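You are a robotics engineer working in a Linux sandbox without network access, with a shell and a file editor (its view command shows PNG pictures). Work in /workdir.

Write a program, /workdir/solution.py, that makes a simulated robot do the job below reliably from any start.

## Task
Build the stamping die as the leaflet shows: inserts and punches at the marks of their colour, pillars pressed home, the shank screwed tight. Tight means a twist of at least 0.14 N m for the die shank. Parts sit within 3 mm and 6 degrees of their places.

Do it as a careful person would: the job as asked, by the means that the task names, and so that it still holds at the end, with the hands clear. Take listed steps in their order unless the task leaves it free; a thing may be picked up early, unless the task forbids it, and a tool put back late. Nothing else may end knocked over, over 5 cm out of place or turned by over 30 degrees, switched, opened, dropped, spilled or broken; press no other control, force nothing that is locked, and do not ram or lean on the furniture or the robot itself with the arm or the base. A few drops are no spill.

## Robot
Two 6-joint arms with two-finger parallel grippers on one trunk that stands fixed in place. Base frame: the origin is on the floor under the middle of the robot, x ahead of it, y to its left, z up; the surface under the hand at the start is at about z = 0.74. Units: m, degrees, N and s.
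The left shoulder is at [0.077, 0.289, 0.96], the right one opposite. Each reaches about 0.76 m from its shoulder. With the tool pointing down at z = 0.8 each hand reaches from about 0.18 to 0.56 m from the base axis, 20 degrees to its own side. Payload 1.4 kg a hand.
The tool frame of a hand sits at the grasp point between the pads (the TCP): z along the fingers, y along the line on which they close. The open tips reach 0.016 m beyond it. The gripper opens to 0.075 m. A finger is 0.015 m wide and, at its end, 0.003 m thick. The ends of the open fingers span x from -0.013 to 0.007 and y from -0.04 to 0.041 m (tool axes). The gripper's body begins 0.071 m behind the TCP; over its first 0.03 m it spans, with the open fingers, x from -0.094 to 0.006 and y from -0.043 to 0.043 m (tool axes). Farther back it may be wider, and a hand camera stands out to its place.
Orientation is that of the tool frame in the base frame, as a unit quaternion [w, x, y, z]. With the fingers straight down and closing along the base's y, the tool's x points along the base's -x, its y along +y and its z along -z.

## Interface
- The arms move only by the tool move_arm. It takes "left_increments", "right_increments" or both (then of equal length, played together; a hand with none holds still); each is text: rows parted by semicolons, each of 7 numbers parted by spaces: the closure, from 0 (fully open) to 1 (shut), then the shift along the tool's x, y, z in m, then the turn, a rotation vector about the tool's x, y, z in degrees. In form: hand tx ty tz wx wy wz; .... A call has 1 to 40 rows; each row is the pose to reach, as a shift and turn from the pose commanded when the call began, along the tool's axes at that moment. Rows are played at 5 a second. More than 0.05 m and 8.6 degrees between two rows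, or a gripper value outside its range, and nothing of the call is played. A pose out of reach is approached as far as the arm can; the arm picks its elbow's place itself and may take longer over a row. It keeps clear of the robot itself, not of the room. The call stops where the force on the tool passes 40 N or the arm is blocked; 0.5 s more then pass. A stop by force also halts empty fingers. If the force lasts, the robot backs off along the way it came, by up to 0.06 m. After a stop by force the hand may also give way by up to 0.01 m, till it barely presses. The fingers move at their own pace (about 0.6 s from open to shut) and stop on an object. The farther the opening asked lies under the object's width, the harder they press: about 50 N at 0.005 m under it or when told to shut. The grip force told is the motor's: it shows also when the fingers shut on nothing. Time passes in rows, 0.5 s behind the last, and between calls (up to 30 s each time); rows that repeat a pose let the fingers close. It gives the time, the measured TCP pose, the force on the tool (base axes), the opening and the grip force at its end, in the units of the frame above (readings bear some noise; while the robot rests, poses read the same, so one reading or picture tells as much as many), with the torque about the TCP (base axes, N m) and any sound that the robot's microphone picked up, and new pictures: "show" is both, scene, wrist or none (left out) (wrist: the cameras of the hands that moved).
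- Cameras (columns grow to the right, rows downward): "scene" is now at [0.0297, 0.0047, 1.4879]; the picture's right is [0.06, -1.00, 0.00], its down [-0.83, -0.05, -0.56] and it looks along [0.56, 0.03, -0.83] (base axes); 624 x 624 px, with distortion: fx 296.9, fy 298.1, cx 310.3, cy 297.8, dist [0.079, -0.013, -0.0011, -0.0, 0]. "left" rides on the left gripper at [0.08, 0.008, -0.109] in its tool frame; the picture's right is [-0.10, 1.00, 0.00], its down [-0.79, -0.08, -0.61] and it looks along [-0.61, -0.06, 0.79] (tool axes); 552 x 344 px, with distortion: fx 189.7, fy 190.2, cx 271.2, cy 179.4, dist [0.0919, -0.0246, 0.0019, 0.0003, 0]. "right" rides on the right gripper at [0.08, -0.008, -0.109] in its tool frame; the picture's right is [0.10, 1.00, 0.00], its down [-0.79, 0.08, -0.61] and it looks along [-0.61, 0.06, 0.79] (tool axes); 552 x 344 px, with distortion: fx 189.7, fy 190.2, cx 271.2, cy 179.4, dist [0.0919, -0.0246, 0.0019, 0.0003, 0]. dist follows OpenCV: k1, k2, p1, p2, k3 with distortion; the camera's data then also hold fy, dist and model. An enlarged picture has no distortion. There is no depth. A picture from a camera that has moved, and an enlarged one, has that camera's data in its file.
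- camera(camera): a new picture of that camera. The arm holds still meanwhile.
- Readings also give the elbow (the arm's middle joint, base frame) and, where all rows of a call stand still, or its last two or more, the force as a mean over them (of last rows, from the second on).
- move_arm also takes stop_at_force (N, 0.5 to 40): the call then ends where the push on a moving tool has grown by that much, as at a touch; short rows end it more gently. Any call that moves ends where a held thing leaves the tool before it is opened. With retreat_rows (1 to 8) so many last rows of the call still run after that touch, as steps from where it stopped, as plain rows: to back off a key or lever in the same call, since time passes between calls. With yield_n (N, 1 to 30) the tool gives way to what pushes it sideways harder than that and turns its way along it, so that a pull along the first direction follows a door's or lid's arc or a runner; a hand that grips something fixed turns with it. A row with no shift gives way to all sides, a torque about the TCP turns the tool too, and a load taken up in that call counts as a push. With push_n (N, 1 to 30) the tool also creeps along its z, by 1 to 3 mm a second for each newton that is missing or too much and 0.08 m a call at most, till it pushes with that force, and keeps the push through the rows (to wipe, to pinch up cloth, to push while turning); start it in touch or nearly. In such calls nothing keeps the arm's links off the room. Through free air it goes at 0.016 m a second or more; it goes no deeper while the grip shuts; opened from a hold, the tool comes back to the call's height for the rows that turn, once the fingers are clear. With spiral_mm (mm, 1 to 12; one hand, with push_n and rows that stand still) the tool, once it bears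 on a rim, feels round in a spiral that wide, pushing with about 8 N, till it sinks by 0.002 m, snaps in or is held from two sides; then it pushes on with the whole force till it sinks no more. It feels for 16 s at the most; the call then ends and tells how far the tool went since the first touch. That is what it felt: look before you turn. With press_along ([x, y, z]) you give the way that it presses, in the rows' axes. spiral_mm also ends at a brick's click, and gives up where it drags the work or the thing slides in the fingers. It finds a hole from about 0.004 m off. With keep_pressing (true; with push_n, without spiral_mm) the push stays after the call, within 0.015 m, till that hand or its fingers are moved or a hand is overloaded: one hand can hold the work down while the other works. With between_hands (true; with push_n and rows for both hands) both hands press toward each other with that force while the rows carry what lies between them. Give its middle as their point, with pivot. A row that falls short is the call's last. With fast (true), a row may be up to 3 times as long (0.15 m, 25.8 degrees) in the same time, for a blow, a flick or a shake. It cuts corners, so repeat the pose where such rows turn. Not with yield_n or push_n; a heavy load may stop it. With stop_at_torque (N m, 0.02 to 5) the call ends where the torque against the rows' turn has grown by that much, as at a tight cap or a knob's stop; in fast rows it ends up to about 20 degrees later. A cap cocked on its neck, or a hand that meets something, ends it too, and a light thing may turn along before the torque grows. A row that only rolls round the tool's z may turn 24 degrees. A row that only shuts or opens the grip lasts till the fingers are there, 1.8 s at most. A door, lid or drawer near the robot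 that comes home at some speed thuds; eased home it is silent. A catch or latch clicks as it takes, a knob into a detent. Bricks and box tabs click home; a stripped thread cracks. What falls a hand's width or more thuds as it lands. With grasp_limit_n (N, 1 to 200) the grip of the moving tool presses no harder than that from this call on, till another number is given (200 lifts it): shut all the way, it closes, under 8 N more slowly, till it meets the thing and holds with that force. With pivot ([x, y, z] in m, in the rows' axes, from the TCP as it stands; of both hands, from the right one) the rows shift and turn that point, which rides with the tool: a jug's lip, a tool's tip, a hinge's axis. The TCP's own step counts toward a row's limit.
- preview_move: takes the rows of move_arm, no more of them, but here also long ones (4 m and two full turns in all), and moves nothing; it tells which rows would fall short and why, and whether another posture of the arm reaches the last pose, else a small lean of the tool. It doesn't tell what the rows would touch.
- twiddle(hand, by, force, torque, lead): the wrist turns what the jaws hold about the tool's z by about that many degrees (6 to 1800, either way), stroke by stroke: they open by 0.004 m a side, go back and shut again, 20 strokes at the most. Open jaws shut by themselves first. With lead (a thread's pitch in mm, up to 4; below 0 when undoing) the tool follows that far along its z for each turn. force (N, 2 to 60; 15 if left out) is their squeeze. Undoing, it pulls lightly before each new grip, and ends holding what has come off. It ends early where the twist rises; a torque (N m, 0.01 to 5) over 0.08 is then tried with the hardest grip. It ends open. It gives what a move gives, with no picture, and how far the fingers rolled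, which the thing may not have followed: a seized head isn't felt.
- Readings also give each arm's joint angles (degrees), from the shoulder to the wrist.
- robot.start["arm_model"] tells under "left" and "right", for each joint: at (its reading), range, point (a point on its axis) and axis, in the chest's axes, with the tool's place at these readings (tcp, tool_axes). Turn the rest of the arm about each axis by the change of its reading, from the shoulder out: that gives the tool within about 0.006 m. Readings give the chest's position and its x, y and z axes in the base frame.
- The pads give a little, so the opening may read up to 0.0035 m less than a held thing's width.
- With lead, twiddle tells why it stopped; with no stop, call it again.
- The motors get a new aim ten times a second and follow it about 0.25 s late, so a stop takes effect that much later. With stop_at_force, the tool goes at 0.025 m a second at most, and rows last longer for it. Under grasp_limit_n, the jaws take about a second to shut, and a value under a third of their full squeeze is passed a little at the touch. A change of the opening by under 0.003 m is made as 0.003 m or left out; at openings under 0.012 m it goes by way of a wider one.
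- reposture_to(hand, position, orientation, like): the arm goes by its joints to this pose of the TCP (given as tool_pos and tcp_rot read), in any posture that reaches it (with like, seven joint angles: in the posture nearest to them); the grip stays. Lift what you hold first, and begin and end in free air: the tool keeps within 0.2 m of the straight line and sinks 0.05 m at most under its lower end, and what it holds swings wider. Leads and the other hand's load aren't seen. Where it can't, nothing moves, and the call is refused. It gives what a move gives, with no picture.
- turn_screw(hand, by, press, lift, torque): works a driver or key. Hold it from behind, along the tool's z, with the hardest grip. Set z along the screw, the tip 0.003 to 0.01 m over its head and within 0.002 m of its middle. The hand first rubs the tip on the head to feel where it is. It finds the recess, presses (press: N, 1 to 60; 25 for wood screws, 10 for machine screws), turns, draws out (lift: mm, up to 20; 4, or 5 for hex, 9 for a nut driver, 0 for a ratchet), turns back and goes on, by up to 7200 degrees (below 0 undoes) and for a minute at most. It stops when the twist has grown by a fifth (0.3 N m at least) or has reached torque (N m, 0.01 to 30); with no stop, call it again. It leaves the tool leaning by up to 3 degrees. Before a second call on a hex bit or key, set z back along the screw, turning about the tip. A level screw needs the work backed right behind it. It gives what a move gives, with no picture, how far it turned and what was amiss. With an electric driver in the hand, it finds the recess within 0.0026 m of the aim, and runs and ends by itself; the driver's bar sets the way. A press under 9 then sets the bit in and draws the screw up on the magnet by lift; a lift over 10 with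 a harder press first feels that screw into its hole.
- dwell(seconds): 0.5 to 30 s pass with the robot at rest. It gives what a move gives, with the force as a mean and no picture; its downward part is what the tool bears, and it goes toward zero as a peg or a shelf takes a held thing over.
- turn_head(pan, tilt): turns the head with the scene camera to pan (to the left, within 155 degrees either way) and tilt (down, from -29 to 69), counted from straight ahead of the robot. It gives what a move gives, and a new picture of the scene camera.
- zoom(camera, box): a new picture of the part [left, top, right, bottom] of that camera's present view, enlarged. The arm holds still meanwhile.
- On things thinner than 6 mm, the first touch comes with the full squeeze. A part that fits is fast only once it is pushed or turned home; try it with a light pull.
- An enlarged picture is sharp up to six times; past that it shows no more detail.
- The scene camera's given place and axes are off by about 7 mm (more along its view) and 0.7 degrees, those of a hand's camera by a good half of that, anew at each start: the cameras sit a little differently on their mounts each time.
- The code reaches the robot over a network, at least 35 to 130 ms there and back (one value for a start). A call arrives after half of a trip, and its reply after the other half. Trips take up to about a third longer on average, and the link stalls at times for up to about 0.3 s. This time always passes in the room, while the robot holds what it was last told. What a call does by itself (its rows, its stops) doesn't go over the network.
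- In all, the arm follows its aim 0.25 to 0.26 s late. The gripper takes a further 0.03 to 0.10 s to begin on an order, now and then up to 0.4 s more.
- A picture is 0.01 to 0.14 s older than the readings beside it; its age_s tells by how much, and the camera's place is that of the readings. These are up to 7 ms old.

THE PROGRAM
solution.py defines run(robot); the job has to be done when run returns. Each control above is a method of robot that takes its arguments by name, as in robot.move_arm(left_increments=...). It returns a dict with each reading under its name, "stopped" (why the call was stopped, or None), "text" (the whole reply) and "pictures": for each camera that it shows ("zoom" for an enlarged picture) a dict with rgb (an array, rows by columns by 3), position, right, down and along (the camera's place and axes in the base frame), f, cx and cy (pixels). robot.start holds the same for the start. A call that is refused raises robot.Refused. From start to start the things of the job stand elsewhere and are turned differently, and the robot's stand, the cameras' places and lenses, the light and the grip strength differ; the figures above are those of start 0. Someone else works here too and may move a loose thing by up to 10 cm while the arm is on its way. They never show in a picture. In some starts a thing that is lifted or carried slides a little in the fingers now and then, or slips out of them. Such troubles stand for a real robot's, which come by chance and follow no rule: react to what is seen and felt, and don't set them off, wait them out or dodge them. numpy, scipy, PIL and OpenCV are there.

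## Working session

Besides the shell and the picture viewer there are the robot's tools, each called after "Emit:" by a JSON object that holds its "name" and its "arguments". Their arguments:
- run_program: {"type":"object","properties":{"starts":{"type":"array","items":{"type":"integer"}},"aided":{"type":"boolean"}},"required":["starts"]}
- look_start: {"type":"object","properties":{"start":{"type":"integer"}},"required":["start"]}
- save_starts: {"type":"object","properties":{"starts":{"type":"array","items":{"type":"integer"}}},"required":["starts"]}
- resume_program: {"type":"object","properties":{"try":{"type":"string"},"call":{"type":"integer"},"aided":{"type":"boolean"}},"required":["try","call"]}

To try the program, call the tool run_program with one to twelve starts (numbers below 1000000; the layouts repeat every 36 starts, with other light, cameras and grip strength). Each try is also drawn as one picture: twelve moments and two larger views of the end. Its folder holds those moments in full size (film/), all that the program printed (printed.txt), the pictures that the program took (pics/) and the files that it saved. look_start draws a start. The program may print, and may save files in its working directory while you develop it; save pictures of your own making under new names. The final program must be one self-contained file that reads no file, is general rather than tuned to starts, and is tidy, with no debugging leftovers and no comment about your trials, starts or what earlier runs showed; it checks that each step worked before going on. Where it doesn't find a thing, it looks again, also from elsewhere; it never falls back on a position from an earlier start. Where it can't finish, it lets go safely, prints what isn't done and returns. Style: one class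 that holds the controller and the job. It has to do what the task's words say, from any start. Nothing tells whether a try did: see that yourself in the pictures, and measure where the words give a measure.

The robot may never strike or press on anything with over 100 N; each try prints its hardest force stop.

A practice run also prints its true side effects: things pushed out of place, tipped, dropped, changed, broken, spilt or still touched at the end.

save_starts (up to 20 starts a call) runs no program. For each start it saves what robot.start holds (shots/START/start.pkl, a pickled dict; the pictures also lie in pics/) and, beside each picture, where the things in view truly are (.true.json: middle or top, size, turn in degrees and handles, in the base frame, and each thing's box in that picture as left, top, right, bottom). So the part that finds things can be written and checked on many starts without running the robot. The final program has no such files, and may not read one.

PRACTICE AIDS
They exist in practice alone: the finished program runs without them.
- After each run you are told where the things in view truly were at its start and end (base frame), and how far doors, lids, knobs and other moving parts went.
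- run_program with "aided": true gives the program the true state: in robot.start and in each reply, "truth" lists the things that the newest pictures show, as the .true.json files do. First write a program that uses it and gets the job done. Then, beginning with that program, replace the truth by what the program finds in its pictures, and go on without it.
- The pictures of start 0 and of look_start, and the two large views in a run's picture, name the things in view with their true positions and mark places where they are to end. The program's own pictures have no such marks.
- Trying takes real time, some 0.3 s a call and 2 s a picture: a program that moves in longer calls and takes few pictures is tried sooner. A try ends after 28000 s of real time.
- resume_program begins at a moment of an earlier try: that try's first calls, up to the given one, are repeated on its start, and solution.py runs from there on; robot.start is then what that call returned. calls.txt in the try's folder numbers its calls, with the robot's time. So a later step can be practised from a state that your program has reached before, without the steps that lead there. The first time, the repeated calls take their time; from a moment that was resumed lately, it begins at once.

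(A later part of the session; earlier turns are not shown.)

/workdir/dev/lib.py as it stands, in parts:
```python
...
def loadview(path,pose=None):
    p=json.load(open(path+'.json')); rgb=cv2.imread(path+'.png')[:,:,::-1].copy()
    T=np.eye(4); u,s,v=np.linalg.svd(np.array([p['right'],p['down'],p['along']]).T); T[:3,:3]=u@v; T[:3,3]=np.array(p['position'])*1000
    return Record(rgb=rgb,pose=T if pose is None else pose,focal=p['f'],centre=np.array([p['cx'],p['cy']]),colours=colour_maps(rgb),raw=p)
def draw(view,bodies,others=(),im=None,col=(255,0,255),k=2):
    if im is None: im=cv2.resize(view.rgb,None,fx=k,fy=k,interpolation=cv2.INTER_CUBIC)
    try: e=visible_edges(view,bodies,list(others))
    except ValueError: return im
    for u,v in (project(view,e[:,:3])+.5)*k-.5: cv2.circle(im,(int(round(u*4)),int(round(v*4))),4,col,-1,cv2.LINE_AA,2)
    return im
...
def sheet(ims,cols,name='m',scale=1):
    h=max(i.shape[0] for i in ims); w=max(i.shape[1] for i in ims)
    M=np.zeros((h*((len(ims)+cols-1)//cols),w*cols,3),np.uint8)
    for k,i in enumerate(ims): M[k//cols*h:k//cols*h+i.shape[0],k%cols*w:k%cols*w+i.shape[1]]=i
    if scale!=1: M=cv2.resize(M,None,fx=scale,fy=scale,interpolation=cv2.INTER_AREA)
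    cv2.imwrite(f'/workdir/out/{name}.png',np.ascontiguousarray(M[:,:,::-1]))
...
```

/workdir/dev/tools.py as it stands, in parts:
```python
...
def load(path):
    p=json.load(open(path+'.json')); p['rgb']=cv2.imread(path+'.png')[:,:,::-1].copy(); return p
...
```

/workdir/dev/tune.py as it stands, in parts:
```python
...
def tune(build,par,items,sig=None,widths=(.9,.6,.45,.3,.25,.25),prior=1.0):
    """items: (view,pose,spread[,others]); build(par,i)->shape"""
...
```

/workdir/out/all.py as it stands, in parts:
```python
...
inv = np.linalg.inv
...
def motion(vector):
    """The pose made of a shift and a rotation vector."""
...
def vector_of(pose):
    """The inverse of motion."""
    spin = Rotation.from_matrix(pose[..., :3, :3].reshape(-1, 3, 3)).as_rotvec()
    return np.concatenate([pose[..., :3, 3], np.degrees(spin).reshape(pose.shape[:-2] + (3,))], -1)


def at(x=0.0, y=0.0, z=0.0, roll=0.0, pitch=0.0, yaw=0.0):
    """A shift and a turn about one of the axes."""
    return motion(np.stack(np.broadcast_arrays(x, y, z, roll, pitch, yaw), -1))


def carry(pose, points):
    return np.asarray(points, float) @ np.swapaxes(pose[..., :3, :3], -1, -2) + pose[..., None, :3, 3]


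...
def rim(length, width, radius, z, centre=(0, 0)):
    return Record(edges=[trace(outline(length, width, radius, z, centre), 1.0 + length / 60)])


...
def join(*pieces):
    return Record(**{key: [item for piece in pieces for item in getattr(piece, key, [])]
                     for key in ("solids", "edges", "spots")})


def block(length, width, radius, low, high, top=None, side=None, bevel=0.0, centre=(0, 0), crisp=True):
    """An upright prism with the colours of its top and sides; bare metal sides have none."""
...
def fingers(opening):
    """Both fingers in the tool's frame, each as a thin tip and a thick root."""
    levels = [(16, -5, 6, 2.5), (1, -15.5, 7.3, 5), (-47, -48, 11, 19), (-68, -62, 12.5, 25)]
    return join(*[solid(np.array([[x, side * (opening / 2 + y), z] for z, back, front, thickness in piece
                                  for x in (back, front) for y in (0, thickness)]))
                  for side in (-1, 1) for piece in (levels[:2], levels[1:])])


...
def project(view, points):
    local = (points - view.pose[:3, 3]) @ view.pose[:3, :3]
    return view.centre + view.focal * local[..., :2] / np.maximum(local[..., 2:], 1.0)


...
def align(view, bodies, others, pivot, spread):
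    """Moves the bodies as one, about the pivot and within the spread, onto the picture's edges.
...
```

View /workdir/out/m.png

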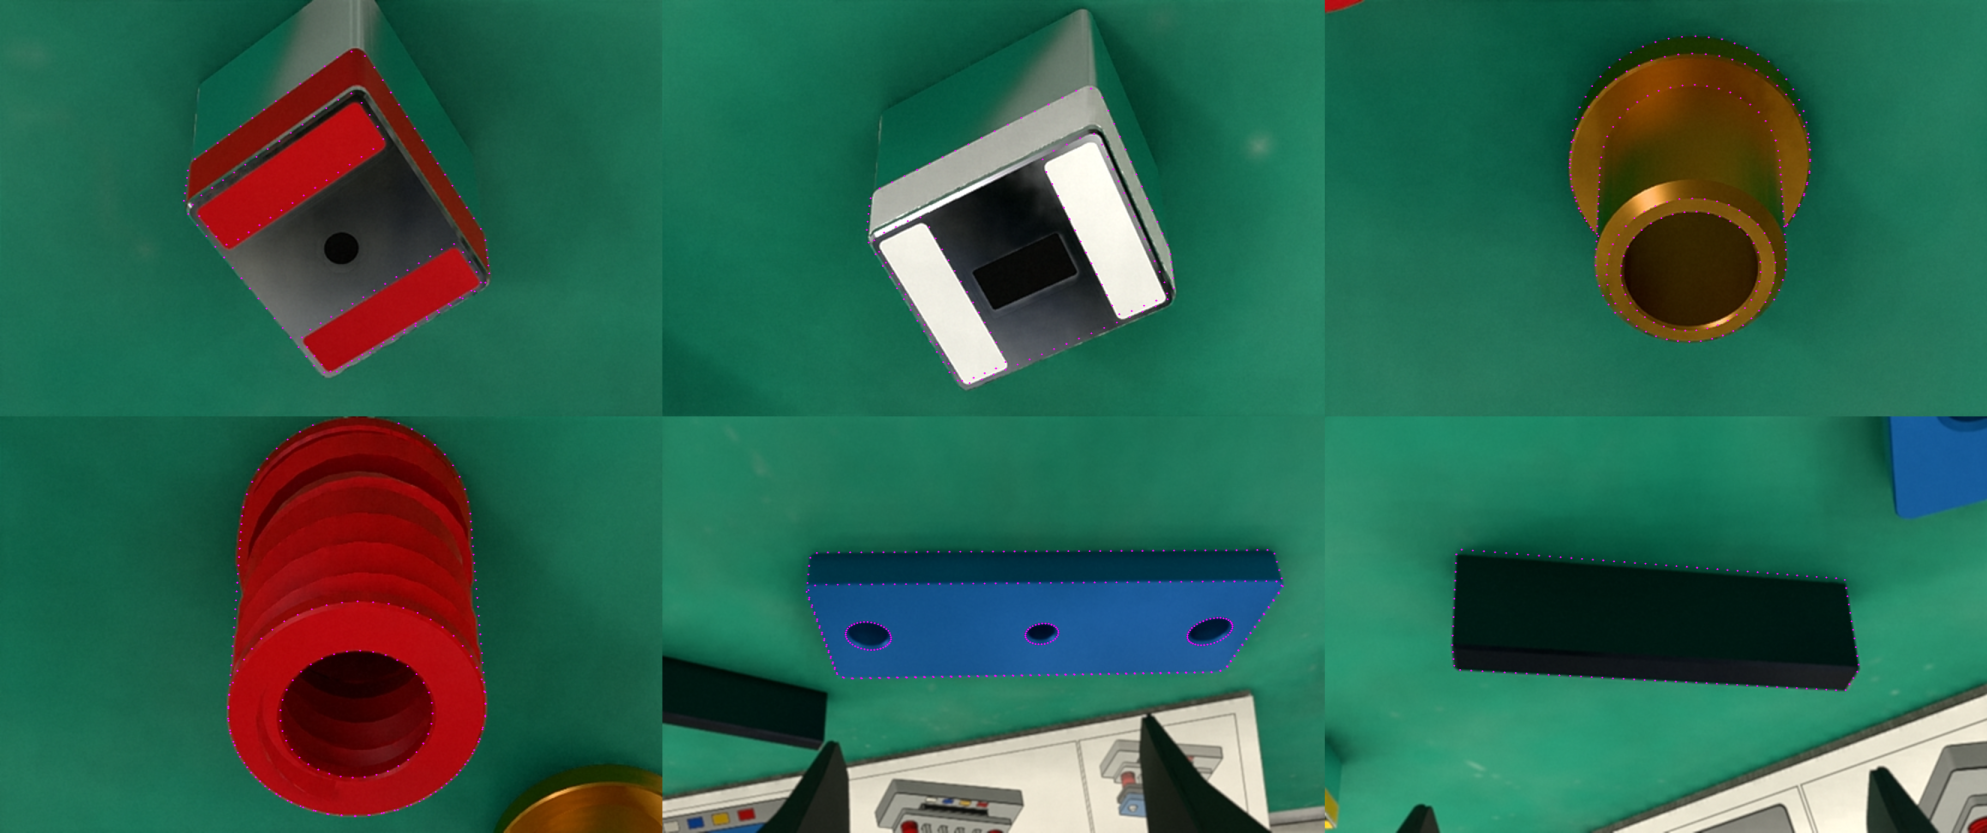

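```bash
cd /workdir/dev; cat >> lib.py <<'E'
def rectify(view,P,w,h,res=10,step=5):
    xs=(np.arange(int(w*res))+.5)/res-w/2; ys=h/2-(np.arange(int(h*res))+.5)/res
    X,Y=np.meshgrid(xs,ys); uv=project(view,carry(P,np.stack([X,Y,X*0],-1).reshape(-1,3))).reshape(*X.shape,2).astype(np.float32)
    im=cv2.remap(view.rgb,uv,None,cv2.INTER_CUBIC)
    for x in range(-int(w/2//step)*step,int(w/2)+1,step):
        for y in range(-int(h/2//step)*step,int(h/2)+1,step):
            cv2.drawMarker(im,(int((x+w/2)*res),int((h/2-y)*res)),(255,0,255) if x*y==0 else (255,255,0),0,5)
    return im
E
cat > t2.py <<'E'
from tune import *; from t1 import tv
sp=[3,3,.3,.25,.25,4]; ims=[]
def show(b,p,items,Q): 
    for i,(it,q) in enumerate(zip(items,Q)): ims.append(draw(it[0],[(b(p,i),q)]))
b=lambda p,i:join(*[rim(p['l'],p['w'],.8,25,(0,y*p['y'])) for y in(-1,1)])
it=[(tv(25),at(337.4,-253.76,740,yaw=-50.7),sp),(tv(30),at(347.6,-135.06,740,yaw=-119.1),sp)]
p=dict(l=18.6,w=5.0,y=9.1)
it=[(v,align(v,[(b(p,0),P)],[],P,sp).move@P,sp) for v,P,_ in it]
p,Q=tune(b,p,it)
for (v,_,_),q in zip(it,Q): print(vector_of(q)); ims.append(rectify(v,q@at(z=25),30,30,20))
b=lambda p2,i:join(block(21,25,p2['r'],0,p2['z0'],crisp=False),block(21+p2['g'],25+p2['g'],p2['r'],p2['z0'],p2['z1']),*[rim(p['l'],p['w'],.8,25,(0,y*p['y'])) for y in(-1,1)])
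it=[(v,q,[.05]*6) for (v,_,_),q in zip(it,Q)]
p2,Q=tune(b,dict(r=1.5,z0=18,z1=24,g=0),it); show(b,p2,it,Q)
sheet(ims,2,scale=.8)
E
time python3 t2.py
```

```text
[20. 30. 80. 50. 20. 40.]
[20. 30. 80. 50. 20. 40.]
{'l': 18.97, 'w': 5.3, 'y': 8.91} mad 0.034
[[-0.    0.08 -0.11 -0.11  0.   -1.31]
 [-0.08 -0.01  0.13  0.05 -0.01 -0.04]]
[ 339.01 -253.53  739.79   -0.17    0.08  -50.56]
[ 348.72 -134.06  740.2     0.02   -0.06 -118.93]
{'r': 0.94, 'z0': 16.79, 'z1': 24.62, 'g': -0.17} mad 0.02
[[ 0.03 -0.31 -0.02 -0.7  -0.1  -0.12]
 [ 0.66 -0.37  0.76 -0.4  -0.52 -0.03]]
real	0m2.704s
user	0m3.030s
sys	0m0.145s
```

View /workdir/out/m.png

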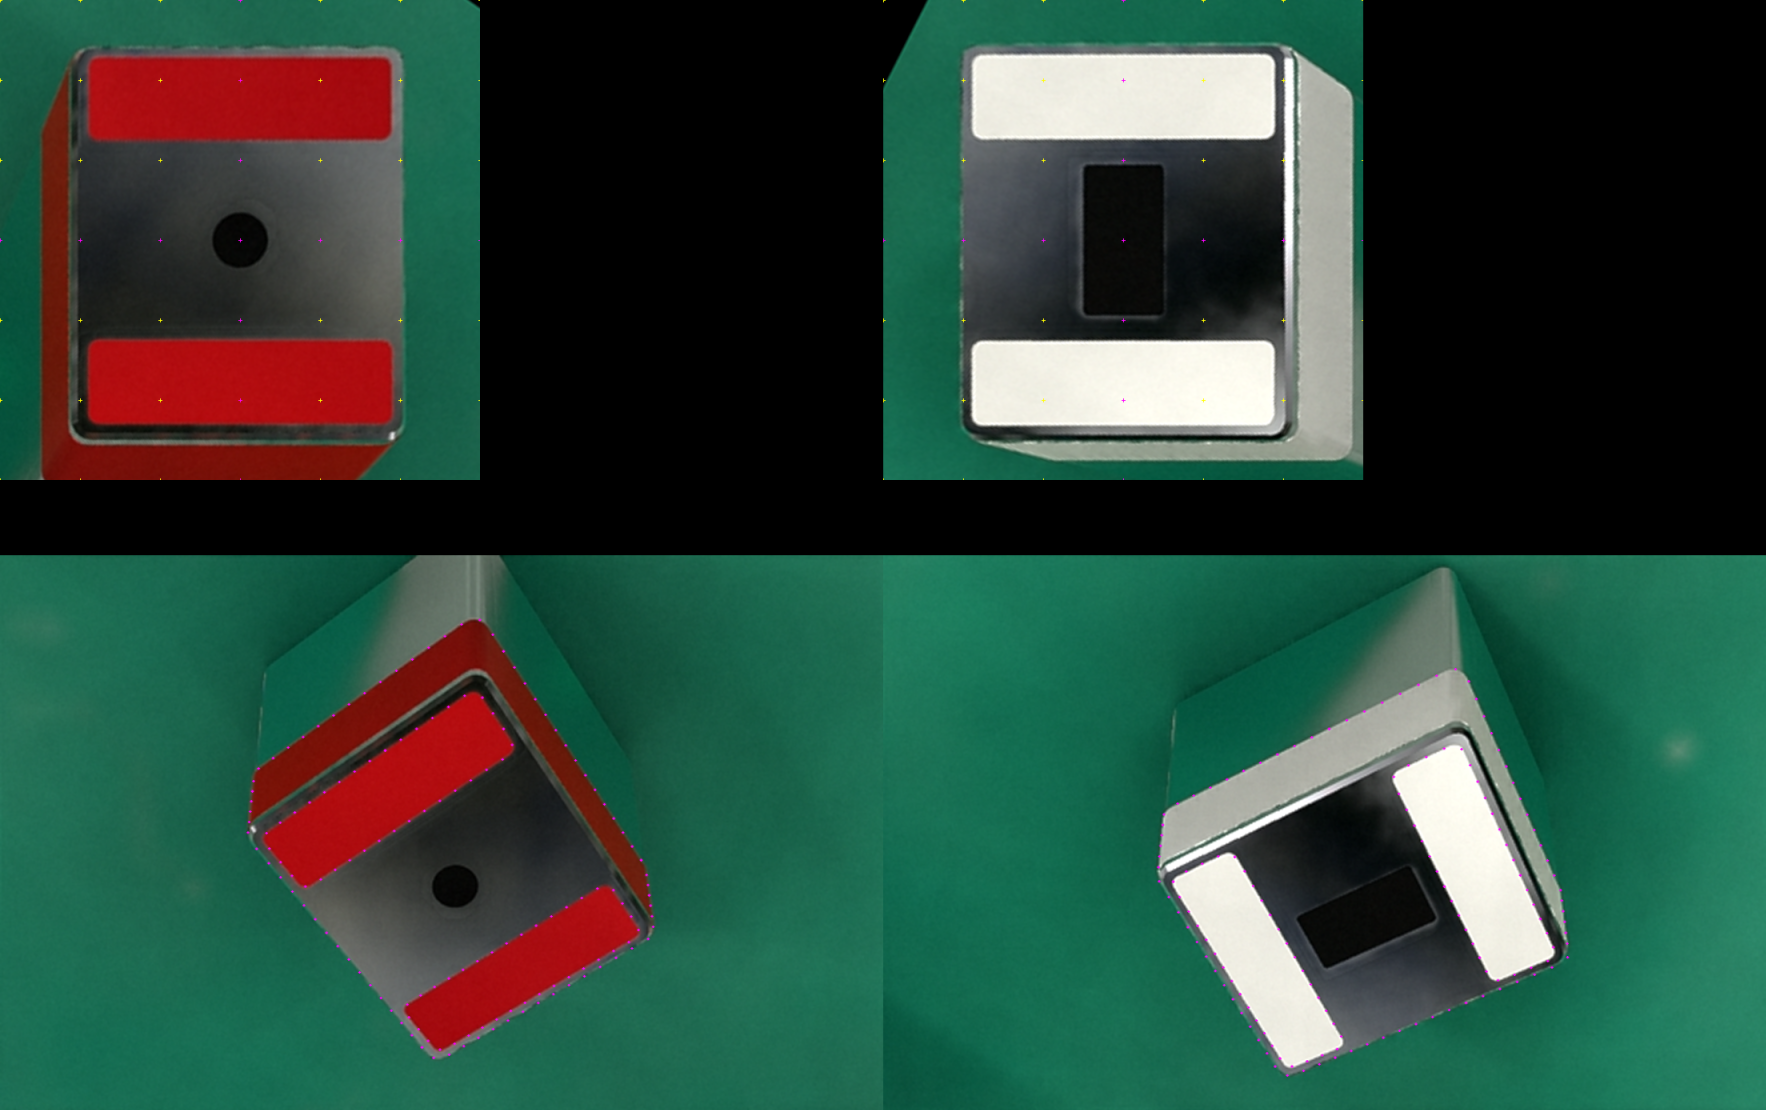

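```bash
cd /workdir/dev; cat > t2.py <<'E'
from tune import *; from t1 import tv
ims=[]
R=at(539,-240.5,740,yaw=-90)
for n in(43,47,51,56,60):
    v=tv(n); B=[(SHAPES['rack'],R)]+[(SHAPES[k],R@at(x,0,z)) for k,x,z in zip(['pillar','pillar','yellow punch','grey punch','red punch','blue punch','shank'],RACK_PLACES,[5,5,5,5,5,5,16])]
    ims.append(draw(v,B))
sheet(ims,2,scale=.8)
E
time python3 t2.py
```

```text
[20. 30. 80. 50. 20. 40.]
[20. 30. 80. 50. 20. 40.]
real	0m0.693s
user	0m0.818s
sys	0m0.064s
```

View /workdir/out/m.png

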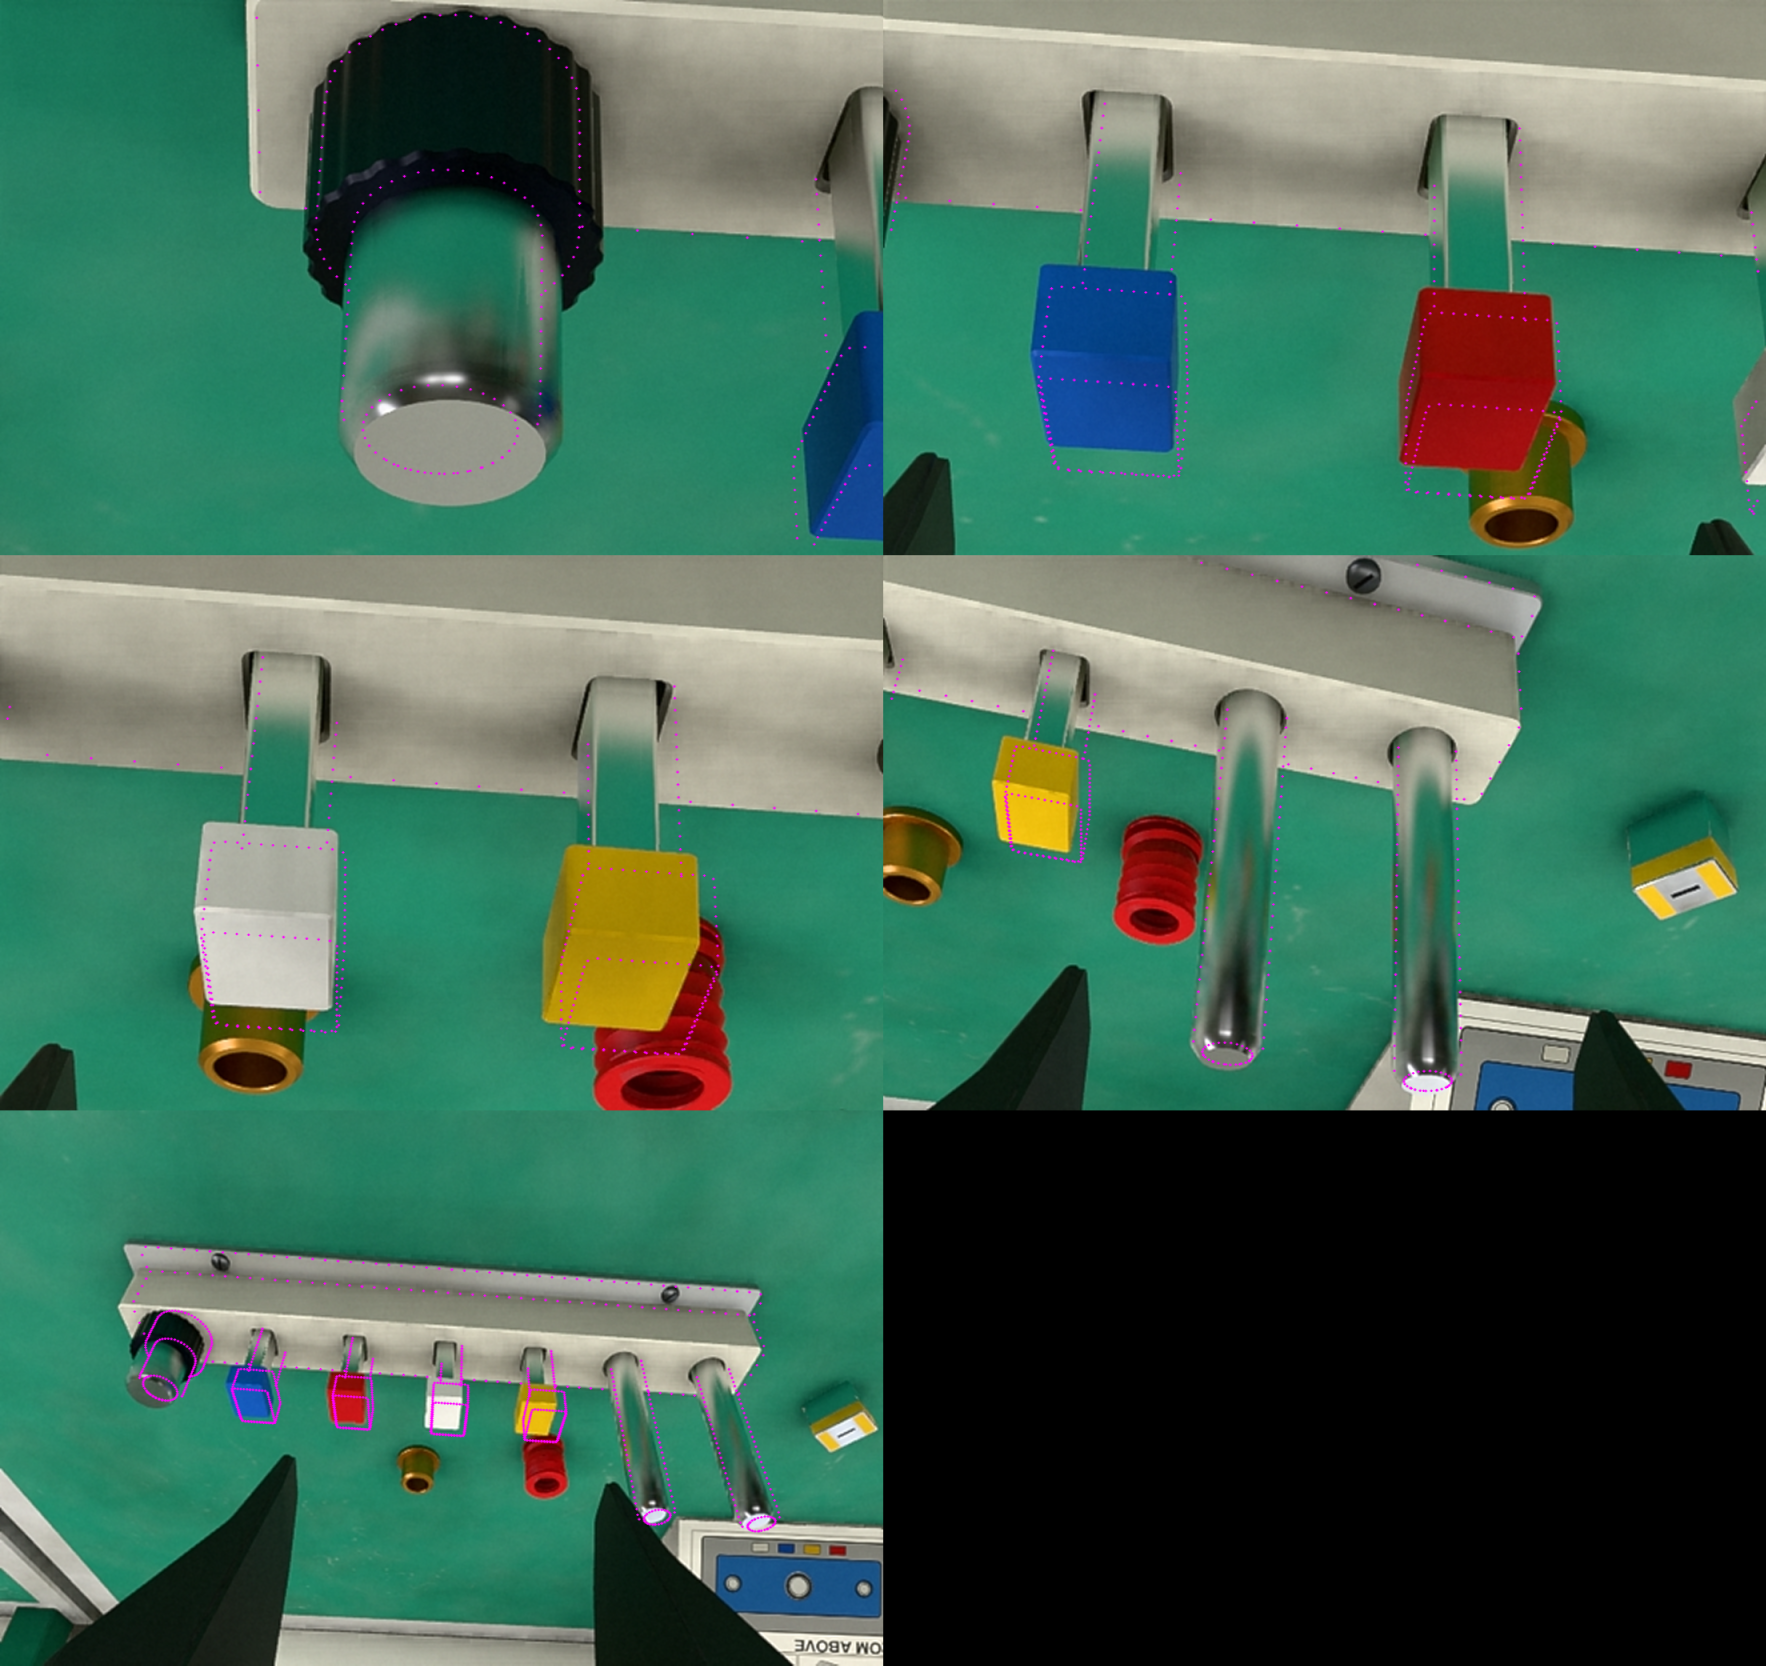

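```bash
cd /workdir/dev; cat > t2.py <<'E'
from tune import *; from t1 import tv
ims=[]
def show(b,p,items,Q): 
    for i,(it,q) in enumerate(zip(items,Q)): ims.append(draw(it[0],[(b(p,i),q)])); print(vector_of(q))
def go(b,p,it,**k):
    it=[(v,align(v,[(b(p,0),P)],[],P,sp).move@P,sp) for v,P,sp in it]
    p,Q=tune(b,p,it,**k); show(b,p,it,Q); return p,Q
R=at(539,-240.5,740,yaw=-90); sp=[3,3,1,.3,.3,1]
def rack(p,i):
    z=p['h']; L=[block(p['l'],p['w'],1.5,p['b'],z),block(p['l'],p['W'],2,0,p['b']),rim(p['l'],p['w'],1.5,z),block(p['hx'],p['hy'],1,67-p['hh']+5,72,centre=(0,0))]
    for x in(-42,42,84): L.append(block(p['hx'],p['hy'],1,67-p['hh']+5,72,centre=(x,0)))
    for x in(-126,-84): L+=[block(p['d'],p['d'],p['d']/2,z,p['top'],bevel=p['bev'],centre=(x,0)),rim(p['d']-2*p['bev'],p['d']-2*p['bev'],p['d']/2-p['bev'],p['top'],(x,0))]
    L+=[block(p['cd'],p['cd'],p['cd']/2,z,p['cz'],centre=(126,0)),block(p['sd'],p['sd'],p['sd']/2,p['cz'],p['sz'],bevel=1.5,centre=(126,0)),rim(p['td'],p['td'],p['td']/2,p['sz'],(126,0)),rim(p['cd'],p['cd'],p['cd']/2,p['cz'],(126,0))]
    return join(*L)
p=dict(h=30,l=294,w=30,b=3,W=50,hx=15,hy=19,hh=12,d=14,top=120,bev=2.3,cd=28,cz=46,sd=20,sz=68,td=17)
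p,Q=go(rack,p,[(tv(n),R@at(1,-3),sp) for n in(43,47,51,56,60)],widths=(2,1.5,1.2,.9,.6,.45,.3))
sheet(ims,2,scale=.8)
E
time python3 t2.py
```

```text
[20. 30. 80. 50. 20. 40.]
[20. 30. 80. 50. 20. 40.]
{'h': 32.06, 'l': 292.32, 'w': 30.15, 'b': 4.35, 'W': 46.46, 'hx': 14.89, 'hy': 18.69, 'hh': 11.71, 'd': 13.88, 'top': 121.2, 'bev': 1.91, 'cd': 27.4, 'cz': 49.16, 'sd': 19.81, 'sz': 71.11, 'td': 16.95} mad 0.102
[[ 0.34 -0.58 -3.17 -0.15 -0.27 -0.2 ]
 [ 0.83 -0.61 -1.68 -0.18 -0.76  0.28]
 [ 0.94  3.69 -3.56 -0.07 -0.25  0.42]
 [ 0.49  0.38 -0.43 -0.03 -0.4   0.19]
 [ 0.28 -0.68 -1.51 -0.55 -0.36 -0.14]]
[ 536.66 -240.45  736.48   -0.53   -0.31  -89.87]
[ 537.5  -242.22  736.92   -0.52   -0.38  -90.12]
[ 539.82 -242.34  736.12   -0.29   -0.19  -89.94]
[ 537.23 -242.47  739.61   -0.45   -0.59  -90.54]
[ 537.44 -244.22  737.74   -0.9    -0.38  -90.26]
real	0m56.656s
user	0m58.477s
sys	0m0.212s
```

View /workdir/out/m.png

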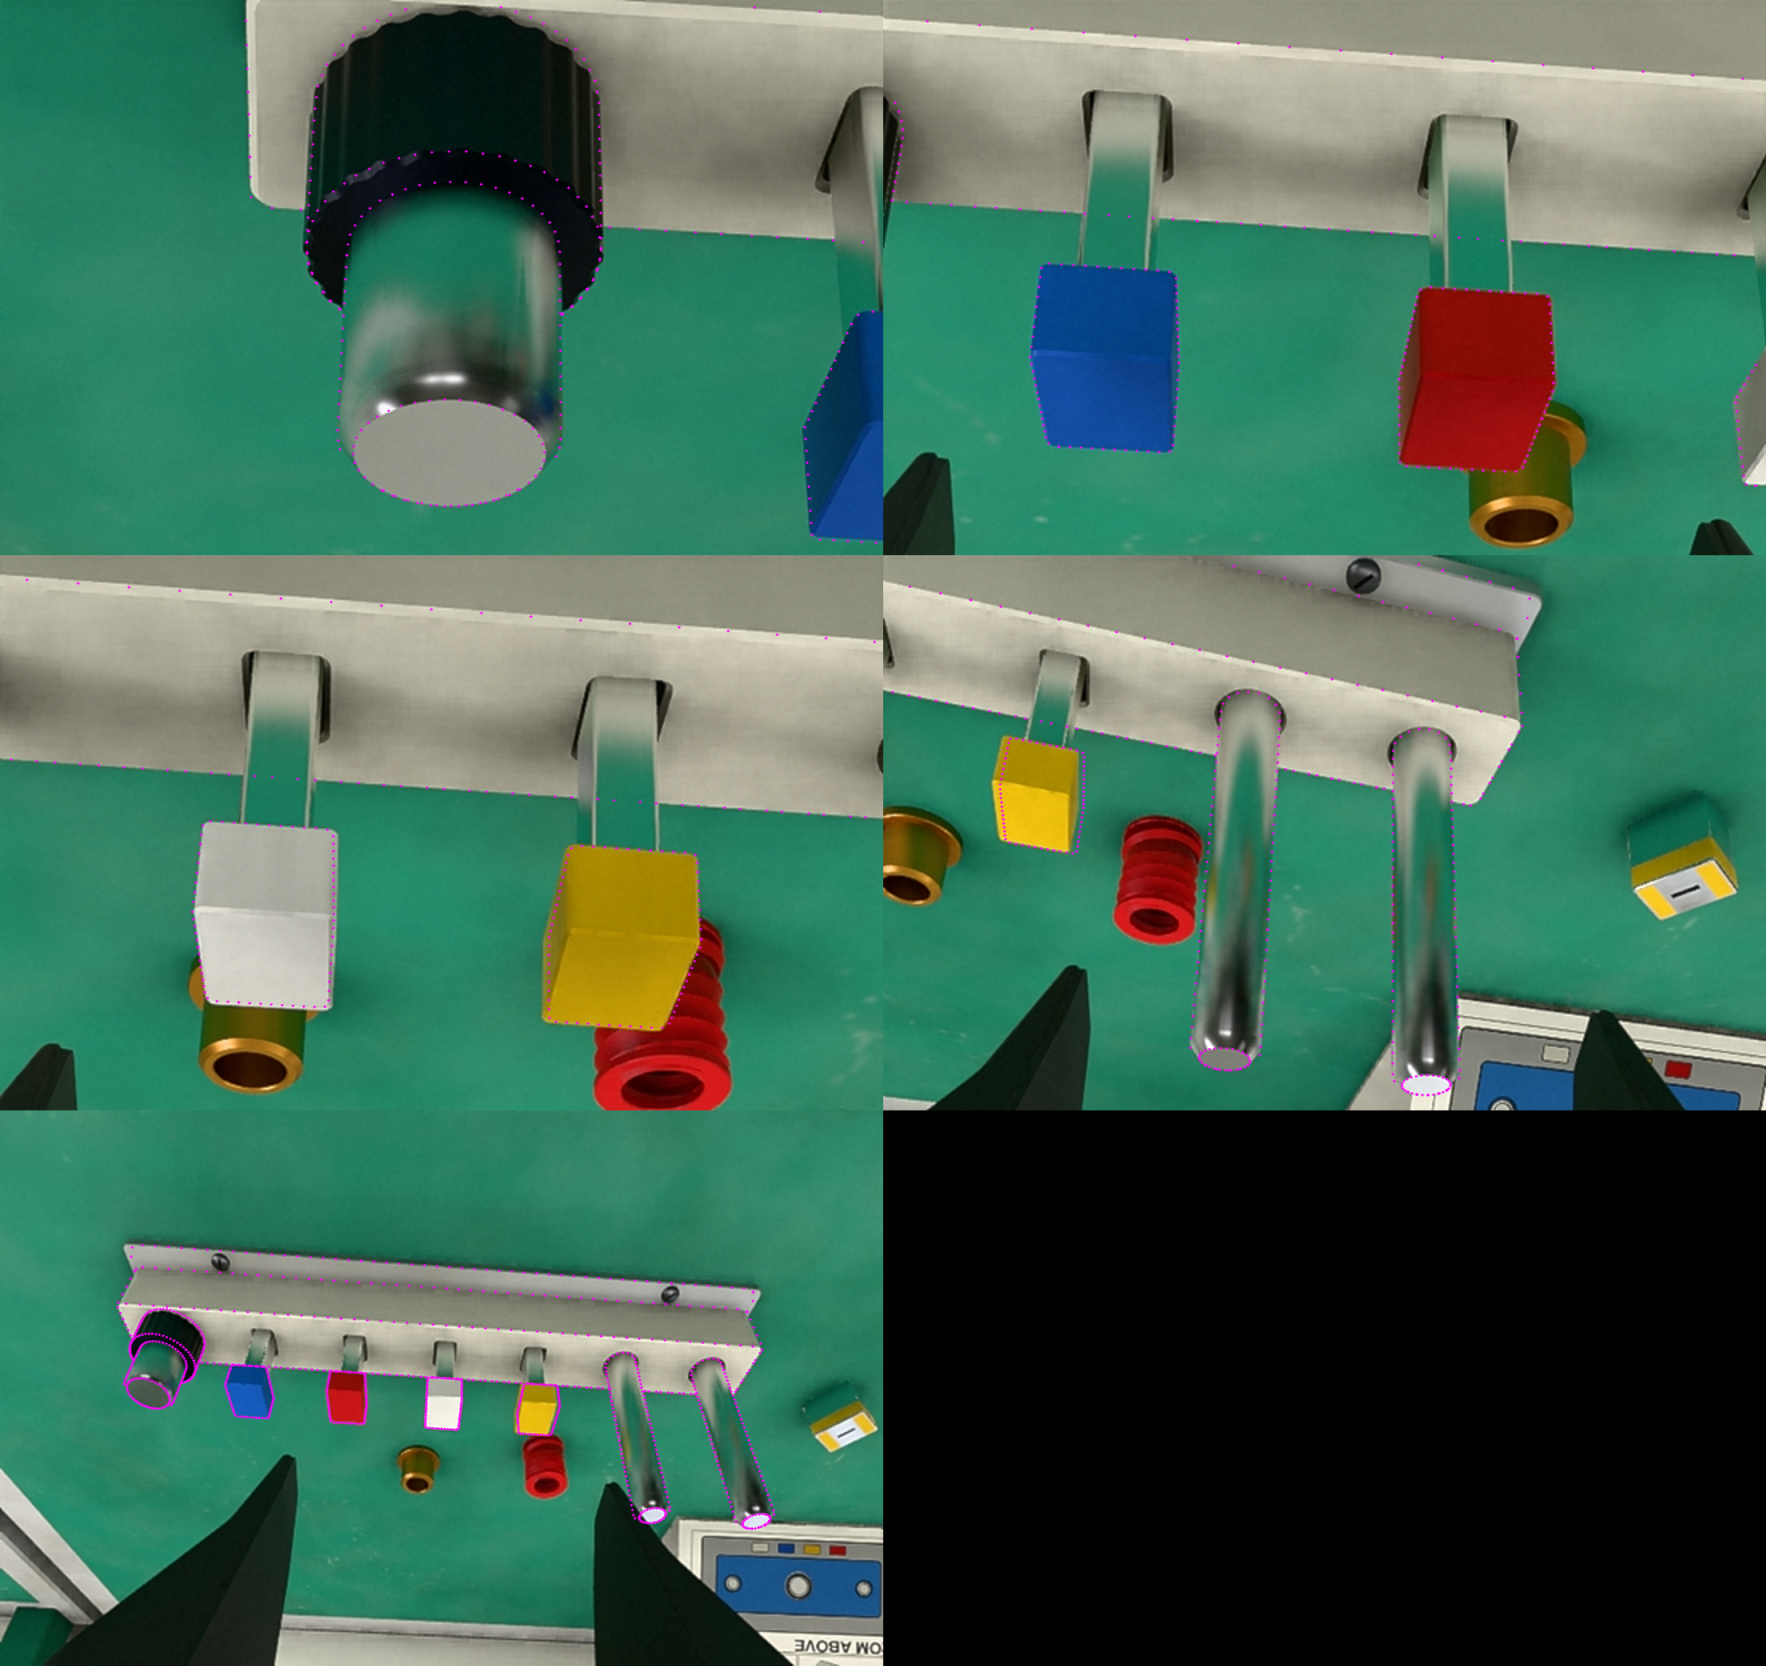

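```bash
cd /workdir/dev; python3 - <<'E'
import pickle
L=pickle.load(open('/workdir/runs/006_start0/log.pkl','rb'))
for l in L[:24]: print(l['n'],l['tag'],l.get('right_opening'),l.get('left_opening'),list(l['pictures']))
E
cat f1.py; ls /workdir/runs/006_start0/pics | grep png | head -20 | tr '\n' ' '
```

```text
1 start 0.0749 0.0749 ['scene', 'right', 'left']
1 rep 0.0749 0.0749 []
2 rep 0.0749 0.0749 []
3 rep 0.0749 0.0749 []
4 move 0.0749 0.0749 []
5 zoom None None ['zoom']
6 zoom None None ['zoom']
7 move 0.053 0.0749 []
8 zoom None None ['zoom']
9 zoom None None ['zoom']
10 move 0.03 0.0749 []
11 zoom None None ['zoom']
12 zoom None None ['zoom']
13 move 0.011 0.0749 []
14 zoom None None ['zoom']
15 zoom None None ['zoom']
16 move 0.0 0.0749 []
17 zoom None None ['zoom']
18 zoom None None ['zoom']
19 move 0.0749 0.0749 []
20 rep 0.0749 0.0749 []
21 move 0.0749 0.0749 []
22 cam None None ['right']
23 zoom None None ['zoom']
import pickle; from kin import *; from reach import ik
np.set_printoptions(precision=2,suppress=True,linewidth=170)
for s in range(9):
    log=pickle.load(open(f'/workdir/runs/008_start{s}/log.pkl','rb')); A=Arm(log[0]['arm_model']['right'])
    L=[r for r in log if 'qc' in r]; q=np.array([np.array(r['right_joint angles'])[IDX] for r in L]); qc=np.array([r['qc'] for r in L])
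    d=qc-q; P=np.array([(A.fk(c)[:3,3]-r['right_tool_pos'])*1000 for c,r in zip(qc,L)])
    print(s,'plain mean',d[:20].mean(0),'sd',d[:20].std(0),'max',np.ptp(d[:20],axis=0)/2,'pos sd',P[:20].std(0)); print('  dith  mean',d[20:].mean(0),'sd',d[20:].std(0),'pos sd',P[20:].std(0))
    if s==1:
        for i in range(1,20): print('   dqc',qc[i]-qc[i-1],'dq',q[i]-q[i-1],'d',d[i],L[i]['right_contact_force'])
000_left.png 000_right.png 000_scene.png 005_zoom.png 007_zoom.png 009_zoom.png 010_zoom.png 012_zoom.png 013_zoom.png 015_zoom.png 016_zoom.png 019_zoom.png 020_zoom.png 024_right.png 025_zoom.png 029_right.png 030_zoom.png 033_right.png 034_zoom.png 037_right.png 
```

```bash
cd /workdir/dev; cat > t3.py <<'E'
from lib import *
def toolpose(r,h):
    T=np.eye(4); q=r[h+'_tcp_rot']; T[:3,:3]=Rotation.from_quat([q[1],q[2],q[3],q[0]]).as_matrix(); T[:3,3]=np.array(r[h+'_tool_pos'])*1000; return T
def campose(p):
    T=np.eye(4); u,s,v=np.linalg.svd(np.array([p['right'],p['down'],p['along']]).T); T[:3,:3]=u@v; T[:3,3]=np.array(p['position'])*1000; return T
MS={'left':[],'right':[]}
for s in range(18):
    d=pickle.load(open(f'/workdir/shots/{s}/start.pkl','rb'))
    for h in MS: MS[h].append(vector_of(inv(toolpose(d,h))@campose(d['pictures'][h])))
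    if __name__=='__main__': print(s,d['pictures']['left']['f'],d['pictures']['scene']['f'],MS['left'][-1],end=' | ' if s%2==0 else '\n')
M={h:motion(np.mean(MS[h],0)) for h in MS}
if __name__=='__main__':
    ims=[]
    for s in range(9):
        for n,h in((7,'left'),(8,'right')):
            v=loadview(f'/workdir/runs/008_start{s}/pics/{n:03d}_zoom',M[h]); ims.append(draw(v,[(fingers(74.9),np.eye(4))],k=1))
    sheet(ims,4,scale=.85)
E
python3 t3.py
```

```text
0 189.7 296.9 [  81.05    8.52 -109.09  -28.49  -31.37   91.81] | 1 189.7 222.5 [  78.9     7.56 -109.73  -28.53  -31.31   91.78]
2 189.7 263.3 [  80.69    7.3  -109.5   -28.46  -31.39   91.73] | 3 189.7 296.7 [  79.54    8.53 -109.35  -28.26  -31.35   91.78]
4 189.7 239.5 [  79.98    8.68 -109.39  -28.42  -31.42   91.64] | 5 189.7 271.3 [  80.93    7.42 -109.35  -28.56  -31.47   91.72]
6 189.7 289.9 [  80.46    8.54 -109.19  -28.42  -31.33   91.74] | 7 189.7 231.0 [  80.63    7.11 -109.27  -28.49  -31.45   91.81]
8 189.7 238.7 [  79.32    8.49 -109.35  -28.44  -31.41   91.79] | 9 189.7 311.5 [  79.95    8.41 -109.21  -28.65  -31.32   91.76]
10 189.7 252.9 [  80.62    8.62 -108.42  -28.51  -31.39   91.71] | 11 189.7 257.3 [  80.28    6.96 -109.31  -28.47  -31.38   91.81]
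12 189.7 314.5 [  79.44    8.4  -109.28  -28.43  -31.37   91.82] | 13 189.7 319.1 [  79.63    8.44 -109.25  -28.47  -31.34   91.69]
14 189.7 236.2 [  79.31    7.08 -109.54  -28.45  -31.26   91.79] | 15 189.7 299.6 [  79.78    7.34 -109.32  -28.6   -31.33   91.75]
16 189.7 303.7 [  79.57    7.   -109.17  -28.42  -31.27   91.68] | 17 189.7 238.1 [  81.24    8.04 -109.45  -28.4   -31.3    91.66]
```

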